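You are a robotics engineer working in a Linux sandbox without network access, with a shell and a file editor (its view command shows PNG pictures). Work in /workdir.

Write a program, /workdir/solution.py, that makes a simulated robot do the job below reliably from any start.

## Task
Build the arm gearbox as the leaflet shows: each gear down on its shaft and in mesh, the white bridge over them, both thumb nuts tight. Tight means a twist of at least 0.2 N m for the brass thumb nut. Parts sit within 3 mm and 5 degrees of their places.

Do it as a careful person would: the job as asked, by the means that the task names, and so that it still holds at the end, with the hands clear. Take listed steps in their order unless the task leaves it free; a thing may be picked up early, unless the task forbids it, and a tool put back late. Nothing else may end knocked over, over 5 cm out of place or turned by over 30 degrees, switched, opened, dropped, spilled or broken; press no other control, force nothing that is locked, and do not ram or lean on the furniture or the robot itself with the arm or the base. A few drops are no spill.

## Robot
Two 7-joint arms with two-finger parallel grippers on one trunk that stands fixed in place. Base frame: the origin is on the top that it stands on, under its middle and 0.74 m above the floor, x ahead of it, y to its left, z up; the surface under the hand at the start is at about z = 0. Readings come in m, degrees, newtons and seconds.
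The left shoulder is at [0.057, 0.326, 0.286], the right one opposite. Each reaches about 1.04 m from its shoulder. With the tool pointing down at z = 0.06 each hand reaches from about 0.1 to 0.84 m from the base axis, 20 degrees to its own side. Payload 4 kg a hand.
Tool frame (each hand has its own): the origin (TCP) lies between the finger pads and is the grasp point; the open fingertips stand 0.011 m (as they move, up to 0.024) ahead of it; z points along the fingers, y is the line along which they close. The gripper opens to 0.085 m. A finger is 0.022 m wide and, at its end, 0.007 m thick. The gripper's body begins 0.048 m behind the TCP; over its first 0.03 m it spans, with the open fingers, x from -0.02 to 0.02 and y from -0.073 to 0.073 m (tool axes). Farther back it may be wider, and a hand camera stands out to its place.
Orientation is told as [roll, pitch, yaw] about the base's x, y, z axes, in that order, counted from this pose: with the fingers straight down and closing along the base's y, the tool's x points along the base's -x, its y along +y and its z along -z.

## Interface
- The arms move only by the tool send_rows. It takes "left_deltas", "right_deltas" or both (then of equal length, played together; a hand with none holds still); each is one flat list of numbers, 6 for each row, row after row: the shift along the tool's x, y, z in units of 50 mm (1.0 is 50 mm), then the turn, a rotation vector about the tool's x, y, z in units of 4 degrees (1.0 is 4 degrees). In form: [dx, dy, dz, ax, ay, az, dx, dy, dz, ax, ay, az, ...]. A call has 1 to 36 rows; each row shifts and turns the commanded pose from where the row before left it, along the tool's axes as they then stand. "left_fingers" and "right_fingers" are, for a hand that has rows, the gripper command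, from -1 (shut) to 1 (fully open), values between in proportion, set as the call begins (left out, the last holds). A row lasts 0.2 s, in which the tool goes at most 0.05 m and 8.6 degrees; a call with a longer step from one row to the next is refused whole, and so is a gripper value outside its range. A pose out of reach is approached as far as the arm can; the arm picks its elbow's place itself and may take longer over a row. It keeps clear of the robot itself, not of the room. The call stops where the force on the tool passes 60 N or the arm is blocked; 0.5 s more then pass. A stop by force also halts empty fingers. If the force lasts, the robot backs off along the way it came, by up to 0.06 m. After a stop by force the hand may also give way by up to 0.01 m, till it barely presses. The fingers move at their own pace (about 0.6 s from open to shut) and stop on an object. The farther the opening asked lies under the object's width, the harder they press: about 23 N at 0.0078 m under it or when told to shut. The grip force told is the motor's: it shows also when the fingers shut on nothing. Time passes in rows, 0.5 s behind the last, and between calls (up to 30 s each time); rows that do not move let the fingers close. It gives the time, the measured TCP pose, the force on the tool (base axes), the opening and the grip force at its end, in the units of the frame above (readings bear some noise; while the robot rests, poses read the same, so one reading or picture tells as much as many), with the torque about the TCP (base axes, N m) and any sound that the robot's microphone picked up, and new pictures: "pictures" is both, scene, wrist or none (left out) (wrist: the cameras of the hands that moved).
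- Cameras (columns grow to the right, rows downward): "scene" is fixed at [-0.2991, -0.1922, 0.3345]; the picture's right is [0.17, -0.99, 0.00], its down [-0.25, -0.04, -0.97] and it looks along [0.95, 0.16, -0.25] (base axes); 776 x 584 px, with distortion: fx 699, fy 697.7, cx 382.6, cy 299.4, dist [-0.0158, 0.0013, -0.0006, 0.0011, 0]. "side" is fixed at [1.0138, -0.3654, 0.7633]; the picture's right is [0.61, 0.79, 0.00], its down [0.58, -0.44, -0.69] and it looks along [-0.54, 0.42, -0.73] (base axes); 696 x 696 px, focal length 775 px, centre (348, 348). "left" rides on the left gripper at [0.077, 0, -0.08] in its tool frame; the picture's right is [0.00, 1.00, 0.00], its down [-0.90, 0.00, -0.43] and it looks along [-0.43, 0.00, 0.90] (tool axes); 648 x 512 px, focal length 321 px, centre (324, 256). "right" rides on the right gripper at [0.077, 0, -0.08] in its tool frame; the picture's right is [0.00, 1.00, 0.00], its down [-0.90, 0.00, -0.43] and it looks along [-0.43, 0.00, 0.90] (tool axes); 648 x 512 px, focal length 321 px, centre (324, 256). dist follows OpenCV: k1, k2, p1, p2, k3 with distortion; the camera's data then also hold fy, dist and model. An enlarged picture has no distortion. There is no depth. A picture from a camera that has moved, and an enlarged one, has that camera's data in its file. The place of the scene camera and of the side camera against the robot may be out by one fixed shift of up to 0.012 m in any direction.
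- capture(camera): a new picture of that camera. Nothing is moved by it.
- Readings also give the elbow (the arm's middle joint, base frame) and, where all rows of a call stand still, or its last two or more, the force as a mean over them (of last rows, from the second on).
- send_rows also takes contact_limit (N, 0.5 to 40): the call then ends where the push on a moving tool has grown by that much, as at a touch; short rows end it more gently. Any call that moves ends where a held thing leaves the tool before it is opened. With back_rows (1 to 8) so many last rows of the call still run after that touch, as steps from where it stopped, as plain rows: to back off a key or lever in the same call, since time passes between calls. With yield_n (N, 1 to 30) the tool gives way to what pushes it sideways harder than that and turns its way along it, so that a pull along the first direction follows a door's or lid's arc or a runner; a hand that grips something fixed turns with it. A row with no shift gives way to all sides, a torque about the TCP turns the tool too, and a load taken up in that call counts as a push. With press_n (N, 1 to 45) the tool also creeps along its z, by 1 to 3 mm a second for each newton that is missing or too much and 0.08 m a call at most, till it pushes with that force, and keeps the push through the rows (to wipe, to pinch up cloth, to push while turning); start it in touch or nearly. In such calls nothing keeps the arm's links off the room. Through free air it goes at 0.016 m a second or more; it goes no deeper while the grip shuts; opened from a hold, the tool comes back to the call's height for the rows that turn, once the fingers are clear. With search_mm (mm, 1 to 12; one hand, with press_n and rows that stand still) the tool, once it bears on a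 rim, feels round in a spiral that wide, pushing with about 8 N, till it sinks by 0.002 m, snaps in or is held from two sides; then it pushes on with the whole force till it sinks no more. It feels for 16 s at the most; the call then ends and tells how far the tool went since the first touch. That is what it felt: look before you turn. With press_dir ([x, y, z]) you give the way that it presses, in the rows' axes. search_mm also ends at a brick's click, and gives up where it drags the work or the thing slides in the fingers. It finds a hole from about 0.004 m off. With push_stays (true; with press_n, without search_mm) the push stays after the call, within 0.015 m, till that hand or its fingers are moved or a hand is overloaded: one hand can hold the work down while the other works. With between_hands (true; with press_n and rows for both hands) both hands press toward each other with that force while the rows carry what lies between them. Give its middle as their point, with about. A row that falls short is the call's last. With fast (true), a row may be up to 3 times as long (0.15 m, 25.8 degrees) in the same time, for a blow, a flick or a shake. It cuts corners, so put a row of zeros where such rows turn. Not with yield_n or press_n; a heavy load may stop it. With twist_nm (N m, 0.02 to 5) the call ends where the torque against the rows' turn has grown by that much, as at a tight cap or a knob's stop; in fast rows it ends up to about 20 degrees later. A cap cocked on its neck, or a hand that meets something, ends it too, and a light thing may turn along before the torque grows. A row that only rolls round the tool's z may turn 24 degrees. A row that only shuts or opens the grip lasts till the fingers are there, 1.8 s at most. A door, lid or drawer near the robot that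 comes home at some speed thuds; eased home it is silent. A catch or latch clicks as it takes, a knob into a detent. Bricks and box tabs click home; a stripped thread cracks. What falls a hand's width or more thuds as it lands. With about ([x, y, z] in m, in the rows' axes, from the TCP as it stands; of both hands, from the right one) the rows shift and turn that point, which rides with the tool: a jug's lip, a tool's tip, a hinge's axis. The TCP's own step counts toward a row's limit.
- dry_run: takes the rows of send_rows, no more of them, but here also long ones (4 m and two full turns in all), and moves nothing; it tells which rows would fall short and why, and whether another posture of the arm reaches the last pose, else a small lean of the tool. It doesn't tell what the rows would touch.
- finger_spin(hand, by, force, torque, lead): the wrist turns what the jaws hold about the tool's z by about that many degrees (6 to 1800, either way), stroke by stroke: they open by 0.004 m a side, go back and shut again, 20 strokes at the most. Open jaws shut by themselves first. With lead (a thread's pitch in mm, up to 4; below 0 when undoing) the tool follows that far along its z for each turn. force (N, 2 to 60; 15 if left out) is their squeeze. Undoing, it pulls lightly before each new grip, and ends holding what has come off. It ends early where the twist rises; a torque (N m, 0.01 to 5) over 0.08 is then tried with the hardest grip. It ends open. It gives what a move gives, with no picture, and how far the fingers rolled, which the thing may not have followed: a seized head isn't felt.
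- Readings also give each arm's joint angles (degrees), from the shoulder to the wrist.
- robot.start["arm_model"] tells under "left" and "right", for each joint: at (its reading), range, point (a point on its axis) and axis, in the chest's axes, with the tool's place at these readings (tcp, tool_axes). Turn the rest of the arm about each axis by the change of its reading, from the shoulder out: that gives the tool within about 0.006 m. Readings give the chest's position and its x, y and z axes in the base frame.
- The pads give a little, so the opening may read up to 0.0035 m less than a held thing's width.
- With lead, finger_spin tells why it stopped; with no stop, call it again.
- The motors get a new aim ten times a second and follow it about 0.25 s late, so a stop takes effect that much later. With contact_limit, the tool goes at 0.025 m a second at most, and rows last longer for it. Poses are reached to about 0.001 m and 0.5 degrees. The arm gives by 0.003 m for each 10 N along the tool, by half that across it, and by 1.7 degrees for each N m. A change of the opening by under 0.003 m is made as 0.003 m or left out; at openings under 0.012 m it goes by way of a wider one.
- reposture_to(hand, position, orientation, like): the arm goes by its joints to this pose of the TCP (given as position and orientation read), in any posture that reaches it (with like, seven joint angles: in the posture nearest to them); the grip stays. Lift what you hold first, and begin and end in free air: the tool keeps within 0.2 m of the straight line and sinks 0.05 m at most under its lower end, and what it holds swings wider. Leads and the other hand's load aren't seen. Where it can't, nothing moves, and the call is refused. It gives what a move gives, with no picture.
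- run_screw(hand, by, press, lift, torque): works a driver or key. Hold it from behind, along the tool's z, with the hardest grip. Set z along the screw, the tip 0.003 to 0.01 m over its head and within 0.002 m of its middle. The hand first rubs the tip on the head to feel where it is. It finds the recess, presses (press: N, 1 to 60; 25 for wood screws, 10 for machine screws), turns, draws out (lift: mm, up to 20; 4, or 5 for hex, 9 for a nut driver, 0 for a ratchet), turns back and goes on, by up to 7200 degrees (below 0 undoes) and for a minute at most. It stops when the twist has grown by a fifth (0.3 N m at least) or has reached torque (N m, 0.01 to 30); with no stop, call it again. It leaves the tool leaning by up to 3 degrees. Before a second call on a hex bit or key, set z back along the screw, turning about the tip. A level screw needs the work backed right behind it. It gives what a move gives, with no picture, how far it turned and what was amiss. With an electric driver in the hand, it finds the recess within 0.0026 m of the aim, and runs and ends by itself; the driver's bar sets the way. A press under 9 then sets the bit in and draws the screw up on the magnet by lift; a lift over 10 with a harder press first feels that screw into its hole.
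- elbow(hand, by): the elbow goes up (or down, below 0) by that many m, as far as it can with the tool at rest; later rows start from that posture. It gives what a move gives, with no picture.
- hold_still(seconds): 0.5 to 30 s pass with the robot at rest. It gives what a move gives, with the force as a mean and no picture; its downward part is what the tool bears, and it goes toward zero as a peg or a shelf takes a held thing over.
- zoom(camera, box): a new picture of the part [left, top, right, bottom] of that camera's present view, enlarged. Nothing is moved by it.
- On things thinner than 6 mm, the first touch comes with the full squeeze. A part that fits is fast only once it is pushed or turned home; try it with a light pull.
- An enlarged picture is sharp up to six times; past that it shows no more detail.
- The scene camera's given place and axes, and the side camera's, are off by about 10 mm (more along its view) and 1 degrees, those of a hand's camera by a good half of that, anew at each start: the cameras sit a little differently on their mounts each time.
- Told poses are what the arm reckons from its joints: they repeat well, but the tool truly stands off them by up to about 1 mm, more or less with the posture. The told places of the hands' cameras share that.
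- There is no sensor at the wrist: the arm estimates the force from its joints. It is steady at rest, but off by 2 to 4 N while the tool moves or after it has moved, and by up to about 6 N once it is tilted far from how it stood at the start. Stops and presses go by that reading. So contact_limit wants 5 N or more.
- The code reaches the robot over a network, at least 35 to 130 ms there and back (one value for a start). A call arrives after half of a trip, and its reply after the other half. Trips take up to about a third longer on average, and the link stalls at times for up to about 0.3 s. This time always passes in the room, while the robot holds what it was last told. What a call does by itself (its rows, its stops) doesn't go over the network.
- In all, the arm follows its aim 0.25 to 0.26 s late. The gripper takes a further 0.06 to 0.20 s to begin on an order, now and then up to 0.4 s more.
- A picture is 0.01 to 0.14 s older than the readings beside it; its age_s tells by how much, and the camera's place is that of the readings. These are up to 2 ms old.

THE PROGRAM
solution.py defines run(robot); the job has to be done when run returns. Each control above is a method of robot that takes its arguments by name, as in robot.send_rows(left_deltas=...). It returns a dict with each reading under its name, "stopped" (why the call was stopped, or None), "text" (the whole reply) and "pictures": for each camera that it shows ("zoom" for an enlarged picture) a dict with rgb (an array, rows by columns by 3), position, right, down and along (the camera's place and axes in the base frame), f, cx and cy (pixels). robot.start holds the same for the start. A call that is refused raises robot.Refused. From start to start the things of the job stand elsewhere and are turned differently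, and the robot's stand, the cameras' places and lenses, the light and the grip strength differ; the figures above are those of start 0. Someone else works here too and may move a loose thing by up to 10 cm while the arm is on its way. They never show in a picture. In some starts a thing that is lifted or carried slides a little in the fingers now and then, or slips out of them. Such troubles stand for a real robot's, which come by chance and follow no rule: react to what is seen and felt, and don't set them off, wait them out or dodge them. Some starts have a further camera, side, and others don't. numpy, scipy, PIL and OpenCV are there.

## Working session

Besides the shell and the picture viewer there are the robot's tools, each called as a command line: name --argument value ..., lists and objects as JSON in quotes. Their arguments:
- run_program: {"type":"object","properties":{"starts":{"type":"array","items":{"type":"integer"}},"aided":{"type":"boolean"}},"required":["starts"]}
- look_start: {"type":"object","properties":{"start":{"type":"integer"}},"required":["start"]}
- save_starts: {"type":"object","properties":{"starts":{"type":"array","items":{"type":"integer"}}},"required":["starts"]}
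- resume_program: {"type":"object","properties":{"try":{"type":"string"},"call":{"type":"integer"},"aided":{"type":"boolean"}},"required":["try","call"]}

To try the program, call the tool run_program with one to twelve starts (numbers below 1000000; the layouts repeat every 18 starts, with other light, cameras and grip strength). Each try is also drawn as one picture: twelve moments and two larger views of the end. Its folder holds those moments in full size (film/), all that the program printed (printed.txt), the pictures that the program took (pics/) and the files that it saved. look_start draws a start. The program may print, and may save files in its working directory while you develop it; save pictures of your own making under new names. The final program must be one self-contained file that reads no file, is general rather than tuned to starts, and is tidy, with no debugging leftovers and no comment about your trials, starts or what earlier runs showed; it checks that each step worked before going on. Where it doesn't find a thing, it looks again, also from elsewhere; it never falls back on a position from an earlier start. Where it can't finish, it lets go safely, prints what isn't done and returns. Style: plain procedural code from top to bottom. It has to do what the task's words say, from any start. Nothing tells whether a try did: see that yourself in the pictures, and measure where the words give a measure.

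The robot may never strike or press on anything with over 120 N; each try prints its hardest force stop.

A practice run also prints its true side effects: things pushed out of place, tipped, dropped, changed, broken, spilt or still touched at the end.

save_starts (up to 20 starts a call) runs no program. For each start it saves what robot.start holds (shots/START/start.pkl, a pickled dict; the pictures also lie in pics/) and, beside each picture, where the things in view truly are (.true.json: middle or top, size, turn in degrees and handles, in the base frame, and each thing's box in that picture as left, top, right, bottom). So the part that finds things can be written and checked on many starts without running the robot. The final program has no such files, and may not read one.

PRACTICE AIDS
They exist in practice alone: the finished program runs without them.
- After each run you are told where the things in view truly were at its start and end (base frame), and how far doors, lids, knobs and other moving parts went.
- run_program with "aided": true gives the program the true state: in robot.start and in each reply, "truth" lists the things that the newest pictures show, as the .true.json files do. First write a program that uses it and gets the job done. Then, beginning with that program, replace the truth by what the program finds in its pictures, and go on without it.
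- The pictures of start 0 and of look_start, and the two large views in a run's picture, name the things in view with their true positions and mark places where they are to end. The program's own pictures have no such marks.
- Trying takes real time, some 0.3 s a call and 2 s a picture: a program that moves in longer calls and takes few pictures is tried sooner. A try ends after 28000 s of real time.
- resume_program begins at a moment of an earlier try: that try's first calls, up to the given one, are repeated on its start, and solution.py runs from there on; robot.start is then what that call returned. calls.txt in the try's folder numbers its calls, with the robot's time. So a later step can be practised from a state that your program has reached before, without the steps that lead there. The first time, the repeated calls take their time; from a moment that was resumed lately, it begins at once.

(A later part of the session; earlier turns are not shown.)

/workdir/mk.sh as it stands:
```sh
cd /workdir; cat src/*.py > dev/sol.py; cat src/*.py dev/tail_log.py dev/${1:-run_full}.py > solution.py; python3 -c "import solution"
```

run_program --starts '[1020,1021,1022,1023,1024,1025,1026,1027,1028,1029,1030,1031]'

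```text
start 1020: the program ran to its end; ended at 1457 s after 743 calls; force stops 0; side effects: none; picture: runs/039_start1020/film.png
truly, at the start (base frame, m): motor pinion middle [0.173, -0.133, 0.01], turned -63.0 degrees; blue double gear middle [0.205, 0.056, 0.019], turned -115.0 degrees; yellow double gear middle [0.438, 0.0, 0.019], turned -4.0 degrees; output gear middle [0.34, 0.248, 0.019], turned 139.0 degrees; shaft bridge middle [0.42, -0.205, 0.025], turned -90.0 degrees; brass thumb nut middle [0.431, 0.12, 0.017], turned 46.0 degrees; brass thumb nut middle [0.481, 0.274, 0.017], turned 33.0 degrees; gearbox leaflet middle [0.652, 0.069, 0.133], turned -86.0 degrees; gearbox frame middle [0.32, 0.02, 0.065], turned -90.0 degrees; gearbox board middle [0.35, 0.02, 0.01], turned -90.0 degrees
truly, at the end (base frame, m): motor pinion middle [0.321, 0.072, 0.074], turned -104.0 degrees; blue double gear middle [0.32, 0.038, 0.074], turned 142.0 degrees; yellow double gear middle [0.32, 0.004, 0.084], turned -23.0 degrees; output gear middle [0.32, -0.031, 0.093], turned 63.0 degrees; shaft bridge middle [0.321, 0.021, 0.107], turned -90.0 degrees; brass thumb nut middle [0.321, 0.113, 0.119], turned 111.0 degrees; brass thumb nut middle [0.32, -0.071, 0.119], turned 70.0 degrees
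[112] TROUBLE it found no way there; nothing moved
[735] The gearbox is built and both thumb nuts are tight.

start 1021: the program ran to its end; ended at 1457 s after 749 calls; force stops 0; side effects: none; picture: runs/039_start1021/film.png
truly, at the start (base frame, m): motor pinion middle [0.181, -0.053, 0.009], turned 105.0 degrees; blue double gear middle [0.173, 0.136, 0.009], turned -7.0 degrees; yellow double gear middle [0.46, 0.041, 0.019], turned -105.0 degrees; output gear middle [0.363, 0.31, 0.019], turned -83.0 degrees; shaft bridge middle [0.42, -0.255, 0.025], turned -90.0 degrees; brass thumb nut middle [0.45, 0.105, 0.017], turned 159.0 degrees; brass thumb nut middle [0.477, 0.214, 0.017], turned 116.0 degrees; gearbox frame middle [0.32, -0.03, 0.065], turned -90.0 degrees; gearbox leaflet middle [0.664, -0.009, 0.133], turned -90.0 degrees; gearbox board middle [0.35, -0.03, 0.01], turned -90.0 degrees
truly, at the end (base frame, m): motor pinion middle [0.321, 0.022, 0.074], turned 48.0 degrees; blue double gear middle [0.321, -0.013, 0.074], turned -56.0 degrees; yellow double gear middle [0.321, -0.047, 0.084], turned -147.0 degrees; output gear middle [0.321, -0.082, 0.093], turned -158.0 degrees; shaft bridge middle [0.321, -0.03, 0.107], turned -90.0 degrees; brass thumb nut middle [0.321, 0.062, 0.119], turned -154.0 degrees; brass thumb nut middle [0.321, -0.122, 0.119], turned 120.0 degrees; blue t-shirt middle [0.366, 0.707, 0.032], its own corners (two of the hem, then the upper outer ends) [[0.345, 0.681, 0.001], [0.353, 0.744, 0.001], [0.344, 0.797, 0.001], [0.405, 0.672, 0.001]], the middle of its top edge [0.378, 0.727, 0.058], 18% lying open
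[120] TROUBLE the left hand did not get there (stopped (left hand): the held thing left the tool; the commanded pose is now the measured one)
[241] TROUBLE the yellow gear is not where it was seen
[305] TROUBLE the left hand did not get there (stopped in row 2 (left hand): the held thing left the tool; the commanded pose is now the measured one)
[328] TROUBLE the left hand did not get there (stopped in row 2 (left hand): the held thing left the tool; the commanded pose is now the measured one)
[741] The gearbox is built and both thumb nuts are tight.

start 1022: the program ran to its end; ended at 1446 s after 730 calls; force stops 0; side effects: none; picture: runs/039_start1022/film.png
truly, at the start (base frame, m): motor pinion middle [0.202, -0.128, 0.019], turned 89.0 degrees; blue double gear middle [0.218, 0.231, 0.019], turned 10.0 degrees; yellow double gear middle [0.509, -0.164, 0.016], turned -174.0 degrees; output gear middle [0.513, 0.298, 0.016], turned -4.0 degrees; shaft bridge middle [0.42, -0.205, 0.025], turned -90.0 degrees; brass thumb nut middle [0.428, 0.015, 0.017], turned 149.0 degrees; brass thumb nut middle [0.42, 0.265, 0.017], turned -90.0 degrees; gearbox frame middle [0.32, 0.02, 0.065], turned -90.0 degrees; gearbox leaflet middle [0.665, 0.043, 0.133], turned -89.0 degrees; gearbox board middle [0.35, 0.02, 0.01], turned -90.0 degrees
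truly, at the end (base frame, m): motor pinion middle [0.321, 0.07, 0.074], turned 103.0 degrees; blue double gear middle [0.32, 0.036, 0.074], turned -35.0 degrees; yellow double gear middle [0.319, 0.001, 0.084], turned 140.0 degrees; output gear middle [0.319, -0.033, 0.093], turned -24.0 degrees; shaft bridge middle [0.32, 0.019, 0.107], turned -91.0 degrees; brass thumb nut middle [0.321, 0.11, 0.119], turned -148.0 degrees; brass thumb nut middle [0.318, -0.074, 0.119], turned -72.0 degrees
[723] The gearbox is built and both thumb nuts are tight.

start 1023: the program ran to its end; ended at 1313 s after 657 calls; force stops 0; side effects: none; picture: runs/039_start1023/film.png
truly, at the start (base frame, m): motor pinion middle [0.224, -0.12, 0.019], turned 118.0 degrees; blue double gear middle [0.196, 0.1, 0.018], turned -60.0 degrees; yellow double gear middle [0.472, -0.092, 0.019], turned 80.0 degrees; output gear middle [0.319, 0.285, 0.019], turned 35.0 degrees; shaft bridge middle [0.42, -0.255, 0.025], turned -90.0 degrees; brass thumb nut middle [0.398, 0.115, 0.017], turned -48.0 degrees; brass thumb nut middle [0.496, 0.207, 0.017], turned -159.0 degrees; gearbox frame middle [0.32, -0.03, 0.065], turned -90.0 degrees; gearbox board middle [0.35, -0.03, 0.01], turned -90.0 degrees; gearbox leaflet middle [0.662, -0.028, 0.133], turned -90.0 degrees
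truly, at the end (base frame, m): motor pinion middle [0.32, 0.023, 0.074], turned 136.0 degrees; blue double gear middle [0.321, -0.012, 0.074], turned -64.0 degrees; yellow double gear middle [0.321, -0.046, 0.084], turned 142.0 degrees; output gear middle [0.321, -0.08, 0.093], turned -36.0 degrees; shaft bridge middle [0.321, -0.029, 0.107], turned -89.0 degrees; brass thumb nut middle [0.32, 0.063, 0.119], turned -28.0 degrees; brass thumb nut middle [0.322, -0.121, 0.119], turned -146.0 degrees; blue t-shirt middle [0.366, 0.707, 0.032], its own corners (two of the hem, then the upper outer ends) [[0.345, 0.681, 0.001], [0.353, 0.744, 0.001], [0.344, 0.797, 0.001], [0.405, 0.672, 0.001]], the middle of its top edge [0.378, 0.727, 0.058], 18% lying open
[125] TROUBLE the right hand did not get there (stopped (right hand): the held thing left the tool; the commanded pose is now the measured one)
[314] TROUBLE the thumb nut is not where it was seen
[649] The gearbox is built and both thumb nuts are tight.

start 1024: the program ran to its end; ended at 1282 s after 599 calls; force stops 0; side effects: none; picture: runs/039_start1024/film.png
truly, at the start (base frame, m): motor pinion middle [0.154, -0.15, 0.019], turned 173.0 degrees; blue double gear middle [0.189, 0.207, 0.019], turned 167.0 degrees; yellow double gear middle [0.373, 0.028, 0.019], turned 130.0 degrees; output gear middle [0.323, 0.329, 0.019], turned 67.0 degrees; shaft bridge middle [0.37, -0.255, 0.025], turned -90.0 degrees; brass thumb nut middle [0.458, -0.004, 0.012], turned 23.0 degrees; brass thumb nut middle [0.37, 0.215, 0.017], turned -90.0 degrees; gearbox frame middle [0.27, -0.03, 0.065], turned -90.0 degrees; gearbox leaflet middle [0.603, -0.006, 0.133], turned -92.0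 degrees; gearbox board middle [0.3, -0.03, 0.01], turned -90.0 degrees
truly, at the end (base frame, m): motor pinion middle [0.27, 0.022, 0.074], turned -166.0 degrees; blue double gear middle [0.27, -0.013, 0.074], turned 169.0 degrees; yellow double gear middle [0.27, -0.047, 0.084], turned 177.0 degrees; output gear middle [0.27, -0.081, 0.093], turned -22.0 degrees; shaft bridge middle [0.27, -0.03, 0.107], turned -90.0 degrees; brass thumb nut middle [0.27, -0.122, 0.119], turned -91.0 degrees; brass thumb nut middle [0.27, 0.062, 0.119], turned -76.0 degrees; blue t-shirt middle [0.317, 0.707, 0.032], its own corners (two of the hem, then the upper outer ends) [[0.295, 0.681, 0.001], [0.304, 0.744, 0.001], [0.294, 0.797, 0.001], [0.356, 0.672, 0.001]], the middle of its top edge [0.328, 0.727, 0.058], 18% lying open
[591] The gearbox is built and both thumb nuts are tight.

start 1025: the program ran to its end; ended at 1525 s after 798 calls; force stops 0; side effects: none; picture: runs/039_start1025/film.png
truly, at the start (base frame, m): motor pinion middle [0.279, -0.222, 0.019], turned 48.0 degrees; blue double gear middle [0.184, -0.101, 0.015], turned -73.0 degrees; yellow double gear middle [0.507, -0.078, 0.017], turned -98.0 degrees; output gear middle [0.376, 0.212, 0.019], turned 149.0 degrees; shaft bridge middle [0.42, -0.255, 0.025], turned -90.0 degrees; brass thumb nut middle [0.473, 0.048, 0.017], turned -151.0 degrees; brass thumb nut middle [0.466, 0.219, 0.017], turned 4.0 degrees; gearbox leaflet middle [0.656, -0.067, 0.133], turned -89.0 degrees; gearbox frame middle [0.32, -0.03, 0.065], turned -90.0 degrees; gearbox board middle [0.35, -0.03, 0.01], turned -90.0 degrees
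truly, at the end (base frame, m): motor pinion middle [0.321, 0.022, 0.074], turned 97.0 degrees; blue double gear middle [0.32, -0.012, 0.074], turned -20.0 degrees; yellow double gear middle [0.32, -0.047, 0.084], turned -163.0 degrees; output gear middle [0.32, -0.081, 0.093], turned 74.0 degrees; shaft bridge middle [0.32, -0.03, 0.107], turned -90.0 degrees; brass thumb nut middle [0.32, 0.062, 0.119], turned -52.0 degrees; brass thumb nut middle [0.32, -0.122, 0.119], turned 10.0 degrees; blue t-shirt middle [0.367, 0.707, 0.032], its own corners (two of the hem, then the upper outer ends) [[0.345, 0.681, 0.001], [0.354, 0.744, 0.001], [0.344, 0.797, 0.001], [0.406, 0.672, 0.001]], the middle of its top edge [0.378, 0.727, 0.058], 18% lying open
[172] TROUBLE the yellow gear has slid in the fingers
[334] TROUBLE the right hand did not get there (stopped in row 4 (right hand): the held thing left the tool; the commanded pose is now the measured one)
[353] TROUBLE the thumb nut is not where it was seen
[790] The gearbox is built and both thumb nuts are tight.

start 1026: the program ran to its end; ended at 1281 s after 623 calls; force stops 0; side effects: none; picture: runs/039_start1026/film.png
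truly, at the start (base frame, m): motor pinion middle [0.699, -0.119, 0.019], turned 94.0 degrees; blue double gear middle [0.422, -0.127, 0.019], turned -27.0 degrees; yellow double gear middle [0.575, 0.124, 0.019], turned -127.0 degrees; output gear middle [0.186, -0.048, 0.019], turned -31.0 degrees; shaft bridge middle [0.755, 0.07, 0.025], turned 0.0 degrees; brass thumb nut middle [0.406, 0.077, 0.017], turned -105.0 degrees; brass thumb nut middle [0.285, 0.07, 0.017], turned 0.0 degrees; gearbox leaflet middle [0.527, 0.304, 0.133], turned 2.0 degrees; gearbox frame middle [0.53, -0.03, 0.065], turned 0.0 degrees; gearbox board middle [0.53, 0.0, 0.01], turned 0.0 degrees
truly, at the end (base frame, m): motor pinion middle [0.478, -0.029, 0.074], turned 65.0 degrees; blue double gear middle [0.512, -0.029, 0.074], turned -57.0 degrees; yellow double gear middle [0.547, -0.028, 0.084], turned 175.0 degrees; output gear middle [0.581, -0.028, 0.093], turned -89.0 degrees; shaft bridge middle [0.53, -0.029, 0.107], turned 0.0 degrees; brass thumb nut middle [0.438, -0.029, 0.119], turned -73.0 degrees; brass thumb nut middle [0.622, -0.028, 0.119], turned 18.0 degrees; gearbox leaflet middle [0.527, 0.304, 0.133], turned 2.0 degrees
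[616] The gearbox is built and both thumb nuts are tight.

start 1027: the program ran to its end; ended at 1304 s after 637 calls; force stops 0; side effects: none; picture: runs/039_start1027/film.png
truly, at the start (base frame, m): motor pinion middle [0.231, -0.25, 0.019], turned 15.0 degrees; blue double gear middle [0.232, 0.415, 0.019], turned 30.0 degrees; yellow double gear middle [0.299, -0.086, 0.019], turned -84.0 degrees; output gear middle [0.344, 0.402, 0.019], turned 41.0 degrees; shaft bridge middle [0.37, -0.155, 0.025], turned -90.0 degrees; brass thumb nut middle [0.422, 0.085, 0.017], turned -142.0 degrees; brass thumb nut middle [0.457, 0.337, 0.012], turned -58.0 degrees; gearbox leaflet middle [0.606, 0.057, 0.133], turned -90.0 degrees; gearbox frame middle [0.27, 0.07, 0.065], turned -90.0 degrees; gearbox board middle [0.3, 0.07, 0.01], turned -90.0 degrees
truly, at the end (base frame, m): motor pinion middle [0.27, 0.122, 0.074], turned -169.0 degrees; blue double gear middle [0.27, 0.088, 0.074], turned -131.0 degrees; yellow double gear middle [0.27, 0.053, 0.084], turned -31.0 degrees; output gear middle [0.27, 0.019, 0.093], turned -69.0 degrees; shaft bridge middle [0.27, 0.071, 0.107], turned -91.0 degrees; brass thumb nut middle [0.271, 0.162, 0.119], turned -112.0 degrees; brass thumb nut middle [0.269, -0.022, 0.119], turned -149.0 degrees; gearbox frame middle [0.27, 0.07, 0.065], turned -91.0 degrees; gearbox board middle [0.3, 0.07, 0.01], turned -90.0 degrees
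[630] The gearbox is built and both thumb nuts are tight.

start 1028: the program ran to its end; ended at 1194 s after 569 calls; force stops 0; side effects: none; picture: runs/039_start1028/film.png
truly, at the start (base frame, m): motor pinion middle [0.269, -0.257, 0.019], turned 124.0 degrees; blue double gear middle [0.259, 0.215, 0.019], turned 85.0 degrees; yellow double gear middle [0.415, -0.048, 0.019], turned -178.0 degrees; output gear middle [0.385, 0.239, 0.019], turned 135.0 degrees; shaft bridge middle [0.42, -0.305, 0.025], turned -90.0 degrees; brass thumb nut middle [0.472, -0.015, 0.017], turned -179.0 degrees; brass thumb nut middle [0.478, 0.167, 0.017], turned -92.0 degrees; gearbox leaflet middle [0.65, -0.068, 0.133], turned -92.0 degrees; gearbox frame middle [0.32, -0.08, 0.065], turned -90.0 degrees; gearbox board middle [0.35, -0.08, 0.01], turned -90.0 degrees
truly, at the end (base frame, m): motor pinion middle [0.319, -0.028, 0.074], turned 2.0 degrees; blue double gear middle [0.32, -0.062, 0.074], turned -37.0 degrees; yellow double gear middle [0.32, -0.096, 0.084], turned 157.0 degrees; output gear middle [0.32, -0.13, 0.093], turned 65.0 degrees; shaft bridge middle [0.319, -0.079, 0.107], turned -89.0 degrees; brass thumb nut middle [0.319, 0.013, 0.119], turned -117.0 degrees; brass thumb nut middle [0.321, -0.171, 0.119], turned -90.0 degrees; gearbox frame middle [0.32, -0.079, 0.065], turned -89.0 degrees; gearbox board middle [0.35, -0.08, 0.01], turned -90.0 degrees
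[561] The gearbox is built and both thumb nuts are tight.

start 1029: the program ran to its end; ended at 1337 s after 652 calls; force stops 0; side effects: none; picture: runs/039_start1029/film.png
truly, at the start (base frame, m): motor pinion middle [0.136, 0.122, 0.009], turned -127.0 degrees; blue double gear middle [0.139, 0.034, 0.016], turned -25.0 degrees; yellow double gear middle [0.446, 0.028, 0.019], turned -10.0 degrees; output gear middle [0.275, 0.404, 0.019], turned -84.0 degrees; shaft bridge middle [0.37, -0.155, 0.025], turned -90.0 degrees; brass thumb nut middle [0.448, 0.107, 0.017], turned -61.0 degrees; brass thumb nut middle [0.381, 0.329, 0.017], turned 78.0 degrees; gearbox frame middle [0.27, 0.07, 0.065], turned -90.0 degrees; gearbox leaflet middle [0.6, 0.032, 0.133], turned -88.0 degrees; gearbox board middle [0.3, 0.07, 0.01], turned -90.0 degrees
truly, at the end (base frame, m): motor pinion middle [0.27, 0.122, 0.074], turned -140.0 degrees; blue double gear middle [0.27, 0.088, 0.074], turned -116.0 degrees; yellow double gear middle [0.27, 0.054, 0.084], turned -77.0 degrees; output gear middle [0.27, 0.019, 0.093], turned 158.0 degrees; shaft bridge middle [0.27, 0.071, 0.107], turned -90.0 degrees; brass thumb nut middle [0.27, 0.163, 0.119], turned -17.0 degrees; brass thumb nut middle [0.27, -0.021, 0.119], turned 72.0 degrees; gearbox frame middle [0.27, 0.071, 0.065], turned -90.0 degrees
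[157] TROUBLE the left hand did not get there (stopped (left hand): the held thing left the tool; the commanded pose is now the measured one)
[408] TROUBLE the left hand did not get there (stopped in row 1 (left hand): the held thing left the tool; the commanded pose is now the measured one)
[645] The gearbox is built and both thumb nuts are tight.

start 1030: the program ran to its end; ended at 1127 s after 532 calls; force stops 0; side effects: none; picture: runs/039_start1030/film.png
truly, at the start (base frame, m): motor pinion middle [0.66, -0.171, 0.009], turned -74.0 degrees; blue double gear middle [0.558, -0.127, 0.019], turned -147.0 degrees; yellow double gear middle [0.595, 0.064, 0.019], turned 105.0 degrees; output gear middle [0.188, 0.068, 0.019], turned 160.0 degrees; shaft bridge middle [0.755, 0.07, 0.025], turned 0.0 degrees; brass thumb nut middle [0.532, 0.077, 0.017], turned -167.0 degrees; brass thumb nut middle [0.298, 0.141, 0.017], turned 11.0 degrees; gearbox frame middle [0.53, -0.03, 0.065], turned 0.0 degrees; gearbox board middle [0.53, 0.0, 0.01], turned 0.0 degrees; gearbox leaflet middle [0.513, 0.301, 0.133], turned 3.0 degrees
truly, at the end (base frame, m): motor pinion middle [0.478, -0.03, 0.074], turned -62.0 degrees; blue double gear middle [0.512, -0.031, 0.074], turned 159.0 degrees; yellow double gear middle [0.546, -0.032, 0.084], turned 21.0 degrees; output gear middle [0.581, -0.033, 0.093], turned 81.0 degrees; shaft bridge middle [0.529, -0.032, 0.107], turned -1.0 degrees; brass thumb nut middle [0.437, -0.029, 0.119], turned -142.0 degrees; brass thumb nut middle [0.621, -0.034, 0.119], turned 37.0 degrees; gearbox leaflet middle [0.513, 0.301, 0.133], turned 3.0 degrees
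[128] TROUBLE the yellow gear is not where it was seen
[525] The gearbox is built and both thumb nuts are tight.

start 1031: the program ran to its end; ended at 1204 s after 585 calls; force stops 0; side effects: none; picture: runs/039_start1031/film.png
truly, at the start (base frame, m): motor pinion middle [0.692, -0.167, 0.009], turned 80.0 degrees; blue double gear middle [0.389, -0.145, 0.019], turned 147.0 degrees; yellow double gear middle [0.685, 0.017, 0.019], turned 98.0 degrees; output gear middle [0.203, 0.083, 0.019], turned 97.0 degrees; shaft bridge middle [0.755, 0.07, 0.025], turned 0.0 degrees; brass thumb nut middle [0.518, 0.047, 0.017], turned 91.0 degrees; brass thumb nut middle [0.269, 0.141, 0.017], turned 79.0 degrees; gearbox leaflet middle [0.531, 0.305, 0.133], turned -3.0 degrees; gearbox frame middle [0.53, -0.03, 0.065], turned 0.0 degrees; gearbox board middle [0.53, 0.0, 0.01], turned 0.0 degrees
truly, at the end (base frame, m): motor pinion middle [0.478, -0.03, 0.074], turned 120.0 degrees; blue double gear middle [0.513, -0.03, 0.074], turned 69.0 degrees; yellow double gear middle [0.547, -0.03, 0.084], turned 135.0 degrees; output gear middle [0.581, -0.03, 0.093], turned 20.0 degrees; shaft bridge middle [0.53, -0.03, 0.107], turned 0.0 degrees; brass thumb nut middle [0.438, -0.03, 0.119], turned 91.0 degrees; brass thumb nut middle [0.622, -0.031, 0.119], turned 95.0 degrees; gearbox leaflet middle [0.531, 0.305, 0.133], turned -3.0 degrees
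[578] The gearbox is built and both thumb nuts are tight.
```

```bash
cd /workdir/dev; cat stats.py | head -30; python3 stats.py 039; grep -h '^>>.*twists' ../runs/039_*/trace.txt | cut -d' ' -f4- | tr -d ' ' | paste - - - - | cut -c1-230
```

```text
import re,glob,sys,numpy as np
for f in sorted(glob.glob(f'/workdir/runs/{sys.argv[1]}*/trace.txt')):
    t=open(f).read()
    fm=np.array([(np.hypot(*[float(x) for x in m[0].split()[:2]]),float(m[1]),float(m[2])) for m in re.findall(r'frame moved \[(.*?)\] mm, (\S+) \((.*?)\)',t)]).reshape(-1,3)
    o=[f.split('/')[-2],'cal',*re.findall(r'(\d+)% of',t),'track',len(fm),' '.join(f'{a:.1f}/{b:.1f}/{c*100:.0f}' for a,b,c in fm if a>1.2 or c<.55)]
    for tag,pat,lim in (('insp','inspected',.7),('hand','in the fingers',.8),('pre','before the',.8),('exam',r'at \[',.85)):
        x=[f"p{m[0]}{m[1][:2]}{m[2][2:]}" for m in re.findall(r'p(\d+) (\w+)[ \w]* '+pat+r'.*\((\S*?)\)\n',t) if float(m[2])<lim]
        if x: o+=[tag,*x]
    o+=['search',*[','.join(f'{1000*v:.0f}' for v in eval(m)) for m in re.findall(r'first touch: (\[.*?\])',t)]]
    o+=['spin',*[m[0][:-2]+'S'*('stopped' in m[1]) for m in re.findall(r"fingers rolled: (.*?)'(.*)\]",t)]]
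    o+=['pull',','.join((re.search(r'stopped in row (\d+)',l) or [0,'-'])[1] for l in t.split('\n') if 'twist_nm' in l),*re.findall(r"twist_nm.*gap \S+ (\S+)",t)[:1]]
    o+=sorted(set(re.findall(r"'(sound[^']*|[^']*(?:crack|thud|click)[^']*)'",t)))
    print(*o)
039_start1020 cal 61 64 track 26 1.7/-0.9/93 insp p48bl67 hand p19pi77 search spin 900 900 900 900 222S 218S 22S 18S pull 
039_start1021 cal 68 69 track 26  hand p36bl75 pre p35bl77 p59ye00 search spin 900 900 900 900 215S 218S 0S 1S pull  heard: thud
039_start1022 cal 64 66 track 26 1.6/-0.7/99 search spin 900 900 900 900 223S 219S 2S 2S pull 
039_start1023 cal 60 63 track 27 0.4/-0.1/54 1.3/-1.2/68 insp p40bl65 pre p75th00 search -1,-1,0 spin 900 900 900 900 31S 218S 2S 0S pull  heard: thud
039_start1024 cal 67 63 track 26 1.4/-0.0/74 hand p84th77 search spin 900 900 900 900 226S 211S 12S 1S pull 
039_start1025 cal 65 71 track 27  insp p33bl67 pre p28bl78 p84th00 search spin 900 900 900 900 215S 210S 2S 16S pull  heard: thud
039_start1026 cal 61 track 26  search spin 900 900 900 900 222S 222S 2S 2S pull 
039_start1027 cal 68 65 track 26  search spin 900 900 900 900 222S 200S 1S 1S pull 
039_start1028 cal 65 67 track 26  search spin 900 900 900 900 226S 211S 0S 1S pull 
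039_start1029 cal 67 62 track 26  search spin 900 900 900 900 222S 200S 2S 2S pull  heard: thud
039_start1030 cal 69 track 26 1.8/-1.2/91 pre p33ye25 search spin 900 900 900 900 211S 197S 1S 0S pull 
039_start1031 cal 63 track 26  search spin 900 900 900 900 211S 198S 0S 0S pull 
[0.05,0.14,0.18,0.07,0.29,0.17,-0.02,0.25,0.06,-0.02,0.23,0.17,0.15,0.29,0.02,0.29]	[-0.09,0.19,0.12,-0.03,0.26,0.23,0.09,0.25,0.11,0.15,0.27,0.08,0.43,0.13,-0.03,0.24]	[0.0,0.16,0.24,0.08,0.19,0.06,0.05,0.28,0.17,0.02,0.26,0.22,0
[0.12,0.31,0.24,0.05,0.35]	[0.18,0.21,0.51,0.22,-0.01,0.3,0.13,0.2,0.26,0.12,0.32]	[0.12,0.4,0.28,0.03,0.37]	[0.13,0.18,0.34,0.27,0.16,0.61]
[0.21,0.19,0.09,0.38,0.15,-0.04,0.3,0.07,0.1,0.23,0.06,0.16,0.31]	[0.36,0.17,-0.03,0.22,0.0,0.16,0.23,0.1,0.19,0.11,0.02,0.27,0.19,-0.05,0.23,0.13]	[0.12,0.2,0.08,0.25,0.13,-0.05,0.41,0.22,-0.07,0.33]	[0.23,0.16,0.07,0.26,0.17,0.0
[0.02,-0.01,-0.01,-0.02,0.01,0.05,0.06,-0.01,0.05,-0.03,0.01,0.0,0.0,-0.01,0.0,0.02]	[0.29,0.34,0.06,0.43]	[0.22,0.46,0.45]	[0.49,0.4]
[0.37,0.09,0.57]	[0.34,0.43]	[0.35,0.44]	[0.03,0.47,0.22,0.2,0.25,0.18,0.27,0.32]
[-0.05,0.44,0.11,0.12,0.44]	[0.21,0.0,0.18,0.19,0.06,0.24,0.07,0.0,0.25,0.12,-0.03,0.18,0.1,0.13,0.25,0.06]	[0.07,0.22,0.15,0.04,0.21,0.1,0.16,0.15,0.02,0.21,0.16,0.04,0.3,0.15,0.0,0.2]	[0.21,0.08,0.06,0.17,0.12,0.18,0.19,0.07,0.2
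[0.07,0.31,0.14,-0.02,0.26,0.06,0.06,0.21,0.05,0.17,0.16,0.11,0.21,0.22,-0.02,0.24]	[0.3,0.11,0.11,0.43,0.13,0.04,0.2,0.17,0.11,0.1,0.14,0.32]	[0.34,0.05,0.05,0.17,0.22,0.11,0.07,0.37]	[0.24,0.25,0.1,0.21,0.18,-0.03,0.19,0.22,-0.1
[0.06,0.23,0.08,0.24,0.21,0.07,0.4,0.28,-0.01,0.48]	[0.25,0.05,0.29,0.38,0.13,0.3,0.27,0.07,0.38]	[-0.01,0.28,0.37,0.12,0.09,0.32]	[0.36,0.15,0.09,0.23,0.17,0.19,0.24,0.11,0.36]
[0.19,0.09,0.47,0.17,-0.04,0.38]	[0.02,0.36,0.51]	[0.12,0.29,0.45,0.27,0.03,0.45]	[0.26,0.01,0.31,0.27,0.12,0.32]
[0.32,0.1,0.4]	[0.13,0.24,0.27,0.25,0.08,0.15,0.17,-0.03,0.38,0.2,0.33]	[0.17,0.59,0.32]	[0.4,0.17,0.29,0.44]
[0.06,0.45,0.27,0.04,0.46]	[0.42,0.38]	[0.28,0.48,0.44]	[0.22,0.47,0.48]
[0.31,0.31]	[0.07,0.26,0.36,0.17,0.16,0.42]	[0.06,0.39,0.33]	[0.14,0.03,0.44,0.28,0.11,0.3,0.14,0.22,0.14,0.12,0.35]
[0.13,0.23,0.2,0.18,0.28,0.28,0.07,0.43,0.18,0.07,0.27,0.21,0.16,0.31]			
```

View /workdir/runs/039_start1022/film.png

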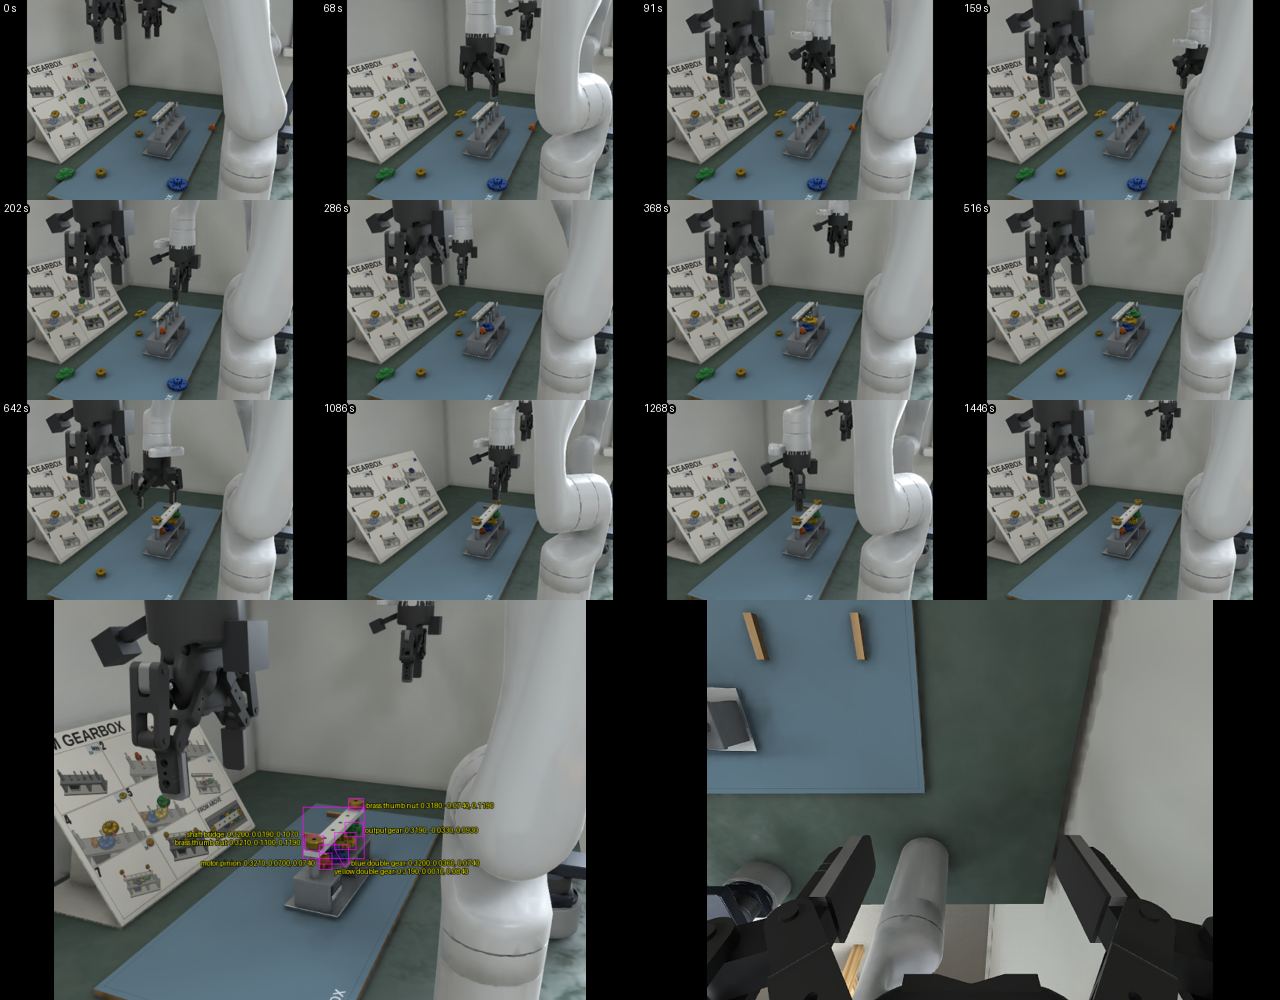

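```bash
cd /workdir/dev && for s in 1030 1022 1020 1024; do echo == $s; grep '^>>' ../runs/039_start$s/trace.txt | grep -B2 -A1 -E 'frame moved \[ ?(-?[1-9]|\S+ +-?[1-9])' | cut -c1-110; done; echo; grep '^>>' ../runs/039_start1023/trace.txt | tail -42 | grep -v 'taken a' | cut -c1-110 | head -30; grep -n finger_spin ../runs/039_start1023/trace.txt | sed -n '5,7p' | cut -c1-420
```

```text
== 1030
>> p96 The thumb nut has taken a twist of 0.48 N m.
>> p96 twists [0.28, 0.48, 0.44]
>> p97 frame moved [-0.2 -1.8  0. ] mm, -1.2 (0.91)
>> p98 frame moved [-0.1 -0.1  0. ] mm, 0.0 (0.96)
== 1022
>> p105 The thumb nut has taken a twist of 0.36 N m.
>> p105 twists [0.36, 0.17, -0.03, 0.22, 0.0, 0.16, 0.23, 0.1, 0.19, 0.11, 0.02, 0.27, 0.19, -0.05, 0.23, 0.13
>> p106 frame moved [ 1.3 -1.   0. ] mm, -0.7 (0.99)
>> p107 frame moved [-0.1  0.3  0. ] mm, 0.0 (0.92)
== 1020
>> p110 The thumb nut has taken a twist of 0.43 N m.
>> p110 twists [-0.09, 0.19, 0.12, -0.03, 0.26, 0.23, 0.09, 0.25, 0.11, 0.15, 0.27, 0.08, 0.43, 0.13, -0.03, 0
>> p111 frame moved [ 1.3 -1.1  0. ] mm, -0.9 (0.93)
>> p112 frame moved [-0.6  0.2  0. ] mm, 0.1 (0.95)
== 1024
>> p48 green gear before the fingers: off by [0.1 0.3 0.1] mm (0.93)
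>> p49 green gear in the fingers: slid [ 0.9 -0.  -0.5] mm, turned [ 0.1 -0.4 -0. ] (0.90)
>> p50 frame moved [-1.  -0.3  0. ] mm, 0.2 (0.63)
>> p51 green gear in the fingers: slid [-0.1  0.1  0.2] mm, turned [-0.2  0.3  0. ] (0.90)
--
>> p59 bridge before the fingers: off by [0.6 0.3 0.2] mm (0.95)
>> p60 bridge in the fingers: slid [ 0.7 -0.  -0.8] mm, turned [ 0.  -0.1  0. ] (0.90)
>> p61 frame moved [1.3 0.4 0. ] mm, -0.0 (0.74)
>> p62 bridge in the fingers: slid [0. 0. 0.] mm, turned [-0.3  0.   0.1] (0.91)

>> p84 thumb nut held at [-0.5 -0.7  5.8]
>> p84 thumb nut held at [-0.5 -0.7  5.8]
>> p85 frame moved [0.4 0.1 0. ] mm, 0.2 (0.86)
>> p86 thumb nut inspected: [-0.8 -0.4  4.9] mm (0.94)
>> p87 frame moved [-0.2  0.1  0. ] mm, 0.1 (0.86)
>> p88 thumb nut inspected: [-0.8 -0.3  2.4] mm (0.95)
>> p88 The thumb nut is in place.
>> p92 thumb nut at [0.4968 0.2073 0.0101], tilted 0 (0.97)
>> p93 thumb nut before the fingers: off by [-0.5  0.   0. ] mm (0.95)
>> p94 thumb nut in the fingers: slid [-0.1 -0.2  0.3] mm, turned [ 0.6 -0.4  0. ] (0.94)
>> p95 frame moved [-0.8 -0.4  0. ] mm, 1.1 (0.90)
>> p96 thumb nut in the fingers: slid [ 0.1  0.  -0. ] mm, turned [0.2 0.2 0. ] (0.92)
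>> p96 thumb nut held at [0.4 0.1 6. ]
>> p96 thumb nut held at [0.4 0.1 6. ]
>> p97 frame moved [-0.2  0.9  0. ] mm, 0.1 (0.94)
>> p98 thumb nut inspected: [ 0.5 -0.4  6.8] mm (0.87)
>> p99 frame moved [ 0.4 -0.3  0. ] mm, 0.0 (0.92)
>> p100 thumb nut inspected: [ 0.2 -0.3  3.7] mm (0.86)
>> p101 frame moved [0.2 0.1 0. ] mm, -0.2 (0.97)
>> p102 thumb nut inspected: [ 0.1 -0.5  1.7] mm (0.84)
>> p102 The thumb nut is in place.
>> p103 frame moved [0.1 0.2 0. ] mm, -0.1 (0.96)
>> p104 frame moved [-0.4 -0.1  0. ] mm, 0.2 (0.91)
>> p104 twists [0.02, -0.01, -0.01, -0.02, 0.01, 0.05, 0.06, -0.01, 0.05, -0.03, 0.01, 0.0, 0.0, -0.01, 0.0, 0
>> p105 frame moved [-0.5 -0.4  0. ] mm, 0.1 (0.91)
>> p106 frame moved [-0.3  0.3  0. ] mm, 0.1 (0.92)
>> p106 twists [0.29, 0.34, 0.06, 0.43]
>> p107 frame moved [-0.1  0.   0. ] mm, 0.0 (0.91)
>> p108 frame moved [ 0.3 -0.2  0. ] mm, -0.0 (0.99)
>> p108 twists [0.22, 0.46, 0.45]
424:#531 p105 t=1113.7 finger_spin left {'by': 900, 'force': 15, 'torque': 0.2, 'lead': 1.0} at [0.3197, 0.0624, 0.1418] [0.0, 0.0, -132.8] F[-1.0, 0.3, -1.8] T[0.06, -0.35, 0.18] gap 0.0408 0.1 q[49, 21, 4, 115, -2, 44, -90] ['fingers rolled: 31.0', 'strokes: 2', 'stopped: the twist at the wrist rose to the torque asked for']
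459:#566 p107 t=1175.1 finger_spin left {'by': 900, 'force': 15, 'torque': 0.2, 'lead': 1.0} at [0.3216, -0.121, 0.1411] [-0.1, 0.0, 34.5] F[0.6, 2.0, -1.3] T[-0.11, 0.04, 0.1] gap 0.0391 0.0 q[38, 44, -39, 84, 30, 62, 62] ['fingers rolled: 218.0', 'strokes: 3', 'stopped: the twist at the wrist rose to the torque asked for']
491:#598 p109 t=1229.2 finger_spin left {'by': 900, 'force': 15, 'torque': 0.2, 'lead': 1.0} at [0.3196, 0.0627, 0.1417] [0.0, -0.1, -150.6] F[1.4, 0.6, -1.0] T[0.16, 0.29, 0.24] gap 0.0401 0.0 q[45, 22, 0, 114, 0, 44, -75] ['fingers rolled: 2.0', 'strokes: 2', 'stopped: the twist at the wrist rose to the torque asked for']
```

```bash
cd /workdir && rm -rf dev/src_v4 && cp -r src dev/src_v4 && sh mk.sh run_drop && du -sh runs && df -h /workdir | tail -1
```

```text
5.3G	runs
/dev/vda        252G  7.1G   75G   9% /
```

run_program --starts '[41,64,46,14,21,27]' --aided true

```text
start 41: the program did not end by itself; ended at 1146 s after 708 calls; force stops 0; side effects: none; picture: runs/040_start41/film.png
truly, at the start (base frame, m): motor pinion middle [0.692, -0.167, 0.009], turned 80.0 degrees; blue double gear middle [0.389, -0.145, 0.019], turned 147.0 degrees; yellow double gear middle [0.685, 0.017, 0.019], turned 98.0 degrees; output gear middle [0.203, 0.083, 0.019], turned 97.0 degrees; shaft bridge middle [0.755, 0.07, 0.025], turned 0.0 degrees; brass thumb nut middle [0.518, 0.047, 0.017], turned 91.0 degrees; brass thumb nut middle [0.269, 0.141, 0.017], turned 79.0 degrees; gearbox leaflet middle [0.531, 0.305, 0.133], turned -3.0 degrees; gearbox frame middle [0.53, -0.03, 0.065], turned 0.0 degrees; gearbox board middle [0.53, 0.0, 0.01], turned 0.0 degrees
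truly, at the end (base frame, m): motor pinion middle [0.478, -0.03, 0.074], turned -71.0 degrees; blue double gear middle [0.513, -0.03, 0.074], turned 45.0 degrees; yellow double gear middle [0.547, -0.03, 0.084], turned 144.0 degrees; output gear middle [0.581, -0.03, 0.093], turned 119.0 degrees; shaft bridge middle [0.53, -0.03, 0.108], turned 0.0 degrees; brass thumb nut middle [0.643, 0.196, 0.014], turned 177.0 degrees; brass thumb nut middle [0.269, 0.141, 0.017], turned 79.0 degrees; gearbox leaflet middle [0.531, 0.306, 0.133], turned -3.0 degrees; gearbox board middle [0.53, 0.0, 0.01], turned 0.0 degrees; gearbox frame middle [0.53, -0.03, 0.065], turned 0.0 degrees
[57] the right hand did not get there (stopped (right hand): the held thing left the tool)
[245] == DROP green gear frame [ 0.06 -0.08]
[313] == DROP bridge frame [ 0.07 -0.03]
[345] == DROP bridge frame [0.06 0.02]
[622] the right hand did not get there (stopped in row 2 (right hand): the held thing left the tool)
[692] == DROP thumb nut edge [-0.13  0.15]

start 64: the program ran to its end; ended at 1504 s after 857 calls; force stops 0; side effects: none; picture: runs/040_start64/film.png
truly, at the start (base frame, m): motor pinion middle [0.683, -0.125, 0.019], turned 1.0 degrees; blue double gear middle [0.402, -0.121, 0.019], turned -99.0 degrees; yellow double gear middle [0.634, 0.146, 0.019], turned 22.0 degrees; output gear middle [0.269, 0.047, 0.019], turned 167.0 degrees; shaft bridge middle [0.755, 0.07, 0.025], turned 0.0 degrees; brass thumb nut middle [0.543, 0.148, 0.017], turned 167.0 degrees; brass thumb nut middle [0.285, 0.125, 0.017], turned -163.0 degrees; gearbox frame middle [0.53, -0.03, 0.065], turned 0.0 degrees; gearbox board middle [0.53, 0.0, 0.01], turned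 0.0 degrees; gearbox leaflet middle [0.551, 0.304, 0.133], turned -4.0 degrees
truly, at the end (base frame, m): motor pinion middle [0.479, -0.03, 0.074], turned 134.0 degrees; blue double gear middle [0.513, -0.03, 0.074], turned 152.0 degrees; yellow double gear middle [0.547, -0.03, 0.084], turned -4.0 degrees; output gear middle [0.582, -0.03, 0.093], turned 93.0 degrees; shaft bridge middle [0.53, -0.03, 0.108], turned 0.0 degrees; brass thumb nut middle [0.622, -0.03, 0.125], turned -58.0 degrees; brass thumb nut middle [0.438, -0.03, 0.125], turned 138.0 degrees; gearbox leaflet middle [0.551, 0.304, 0.133], turned -4.0 degrees
[59] == DROP pinion frame [-0.06 -0.01]
[218] == DROP green gear frame [-0.    0.02]
[288] == DROP bridge frame [ 0.12 -0.01]
[347] == DROP bridge flip [-0.16 -0.05]
[414] == DROP thumb nut frame [ 0.02 -0.01]
[477] == DROP thumb nut frame [-0.04  0.01]
[534] it found no way there; nothing moved
[537] it found no way there; nothing moved
[674] == DROP thumb nut frame [ 0.05 -0.04]
[738] == DROP thumb nut flip [ 0.19 -0.03]
[847] The gearbox is built and both thumb nuts are tight.
rss 453

start 46: the program ran to its end; ended at 1999 s after 1226 calls; force stops 0; side effects: none; picture: runs/040_start46/film.png
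truly, at the start (base frame, m): motor pinion middle [0.683, -0.125, 0.019], turned 1.0 degrees; blue double gear middle [0.402, -0.121, 0.019], turned -99.0 degrees; yellow double gear middle [0.634, 0.146, 0.019], turned 22.0 degrees; output gear middle [0.269, 0.047, 0.019], turned 167.0 degrees; shaft bridge middle [0.755, 0.07, 0.025], turned 0.0 degrees; brass thumb nut middle [0.543, 0.148, 0.017], turned 167.0 degrees; brass thumb nut middle [0.285, 0.125, 0.017], turned -163.0 degrees; gearbox leaflet middle [0.55, 0.304, 0.133], turned -4.0 degrees; gearbox frame middle [0.53, -0.03, 0.065], turned 0.0 degrees; gearbox board middle [0.53, 0.0, 0.01], turned 0.0 degrees
truly, at the end (base frame, m): motor pinion middle [0.478, -0.03, 0.074], turned 148.0 degrees; blue double gear middle [0.513, -0.03, 0.074], turned -154.0 degrees; yellow double gear middle [0.547, -0.03, 0.084], turned -27.0 degrees; output gear middle [0.582, -0.03, 0.093], turned -168.0 degrees; shaft bridge middle [0.53, -0.03, 0.108], turned 180.0 degrees; brass thumb nut middle [0.622, -0.03, 0.125], turned 117.0 degrees; brass thumb nut middle [0.438, -0.03, 0.125], turned -154.0 degrees; gearbox leaflet middle [0.55, 0.304, 0.133], turned -4.0 degrees
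[59] == DROP pinion frame [-0.03 -0.  ]
[235] the fingers missed the green gear
[264] == DROP green gear frame [-0.01  0.  ]
[422] == DROP bridge frame [-0.02 -0.05]
[698] == DROP bridge frame [ 0.05 -0.03]
[876] the right hand did not get there (the hand fell short)
[955] == DROP thumb nut frame [-0.03 -0.05]
[1018] == DROP thumb nut frame [ 0.07 -0.07]
[1117] == DROP thumb nut frame [ 0.02 -0.06]
[1145] == DROP thumb nut frame [-0.13  0.  ]
[1219] The gearbox is built and both thumb nuts are tight.
rss 1097

start 14: the program ran to its end; ended at 2479 s after 1389 calls; force stops 0; side effects: none; picture: runs/040_start14/film.png
truly, at the start (base frame, m): motor pinion middle [0.202, -0.128, 0.019], turned 89.0 degrees; blue double gear middle [0.218, 0.231, 0.019], turned 10.0 degrees; yellow double gear middle [0.509, -0.164, 0.016], turned -174.0 degrees; output gear middle [0.513, 0.298, 0.016], turned -4.0 degrees; shaft bridge middle [0.42, -0.205, 0.025], turned -90.0 degrees; brass thumb nut middle [0.428, 0.015, 0.017], turned 149.0 degrees; brass thumb nut middle [0.42, 0.265, 0.017], turned -90.0 degrees; gearbox frame middle [0.32, 0.02, 0.065], turned -90.0 degrees; gearbox board middle [0.35, 0.02, 0.01], turned -90.0 degrees; gearbox leaflet middle [0.665, 0.043, 0.133], turned -89.0 degrees
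truly, at the end (base frame, m): motor pinion middle [0.32, 0.072, 0.074], turned -142.0 degrees; blue double gear middle [0.32, 0.037, 0.074], turned -36.0 degrees; yellow double gear middle [0.32, 0.003, 0.084], turned 144.0 degrees; output gear middle [0.32, -0.032, 0.093], turned 22.0 degrees; shaft bridge middle [0.32, 0.02, 0.108], turned 90.0 degrees; brass thumb nut middle [0.787, -0.546, 0.012], turned 2.0 degrees; brass thumb nut middle [0.32, 0.112, 0.125], turned -179.0 degrees
[81] == DROP pinion frame [-0.02 -0.02]
[253] == DROP green gear edge [-0.04  0.15]
[277] it found no way there; nothing moved
[283] it found no way there; nothing moved
[475] == DROP bridge frame [-0.12 -0.05]
[534] == DROP bridge frame [0.09 0.01]
[838] the left hand did not get there (stopped in row 1 (left hand): the held thing left the tool)
[862] the left hand did not get there (stopped in row 4 (left hand): the held thing left the tool)
[891] == DROP thumb nut frame [ 0.02 -0.08]
[919] == DROP thumb nut edge [0.11 0.16]
[942] the left hand did not get there (stopped in row 1 (left hand): the held thing left the tool)
[962] the thumb nut is not where it was seen
[1066] == DROP thumb nut frame [-0.08  0.01]
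[1166] == DROP thumb nut frame [0.03 0.  ]
[1378] Not finished, because the thumb nut is not to be seen. Not done: fitting the thumb nut, tightening the thumb nuts.
rss 763

start 21: the program ran to its end; ended at 3071 s after 1678 calls; force stops 0; side effects: none; picture: runs/040_start21/film.png
truly, at the start (base frame, m): motor pinion middle [0.136, 0.122, 0.009], turned -127.0 degrees; blue double gear middle [0.139, 0.034, 0.016], turned -25.0 degrees; yellow double gear middle [0.446, 0.028, 0.019], turned -10.0 degrees; output gear middle [0.275, 0.404, 0.019], turned -84.0 degrees; shaft bridge middle [0.37, -0.155, 0.025], turned -90.0 degrees; brass thumb nut middle [0.448, 0.107, 0.017], turned -61.0 degrees; brass thumb nut middle [0.381, 0.329, 0.017], turned 78.0 degrees; gearbox frame middle [0.27, 0.07, 0.065], turned -90.0 degrees; gearbox leaflet middle [0.6, 0.032, 0.133], turned -88.0 degrees; gearbox board middle [0.3, 0.07, 0.01], turned -90.0 degrees
truly, at the end (base frame, m): motor pinion middle [0.27, 0.121, 0.074], turned 66.0 degrees; blue double gear middle [0.27, 0.087, 0.074], turned -170.0 degrees; yellow double gear middle [0.27, 0.053, 0.084], turned -25.0 degrees; output gear middle [0.27, 0.018, 0.093], turned 19.0 degrees; shaft bridge middle [0.475, 0.086, 0.005], turned 97.0 degrees; brass thumb nut middle [0.448, 0.107, 0.017], turned -61.0 degrees; brass thumb nut middle [0.381, 0.329, 0.017], turned 78.0 degrees; gearbox frame middle [0.27, 0.07, 0.065], turned -90.0 degrees
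[79] == DROP pinion frame [ 0.13 -0.03]
[236] == DROP green gear frame [ 0.11 -0.03]
[509] the right hand did not get there (stopped (right hand): the held thing left the tool)
[609] == DROP bridge frame [-0.03 -0.04]
[884] == DROP bridge edge [-0.01  0.17]
[1040] no hand can take the bridge where it lies
[1165] no hand can take the bridge where it lies
[1672] Not finished, because the bridge could not be fitted. Not done: fitting the bridge, fitting the thumb nut, fitting the thumb nut, tightening the thumb nuts.
rss 2692

start 27: the program ran to its end; ended at 1645 s after 909 calls; force stops 0; side effects: none; picture: runs/040_start27/film.png
truly, at the start (base frame, m): motor pinion middle [0.197, -0.186, 0.019], turned 68.0 degrees; blue double gear middle [0.177, -0.088, 0.019], turned -6.0 degrees; yellow double gear middle [0.378, -0.068, 0.019], turned -166.0 degrees; output gear middle [0.244, 0.301, 0.019], turned -9.0 degrees; shaft bridge middle [0.37, -0.255, 0.025], turned -90.0 degrees; brass thumb nut middle [0.46, 0.05, 0.011], turned 27.0 degrees; brass thumb nut middle [0.441, 0.218, 0.017], turned -55.0 degrees; gearbox leaflet middle [0.605, 0.01, 0.133], turned -87.0 degrees; gearbox frame middle [0.27, -0.03, 0.065], turned -90.0 degrees; gearbox board middle [0.3, -0.03, 0.01], turned -90.0 degrees
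truly, at the end (base frame, m): motor pinion middle [0.282, 0.019, 0.074], turned -166.0 degrees; blue double gear middle [0.279, -0.015, 0.074], turned -5.0 degrees; yellow double gear middle [0.276, -0.049, 0.084], turned -132.0 degrees; output gear middle [0.273, -0.084, 0.093], turned 177.0 degrees; shaft bridge middle [0.278, -0.033, 0.108], turned -95.0 degrees; brass thumb nut middle [0.269, -0.124, 0.125], turned 40.0 degrees; brass thumb nut middle [0.286, 0.059, 0.125], turned 172.0 degrees
[84] == DROP pinion edge [-0.08  0.18]
[269] == DROP green gear frame [-0.04 -0.01]
[346] == DROP bridge frame [-0.03  0.01]
[601] == DROP bridge flip [-0.23 -0.1 ]
[701] == DROP thumb nut edge [0.08 0.15]
[730] == DROP thumb nut frame [-0.13 -0.07]
[798] == DROP thumb nut edge [0.01 0.15]
[856] == DROP thumb nut edge [0.05 0.15]
[901] The gearbox is built and both thumb nuts are tight.
rss 550
```

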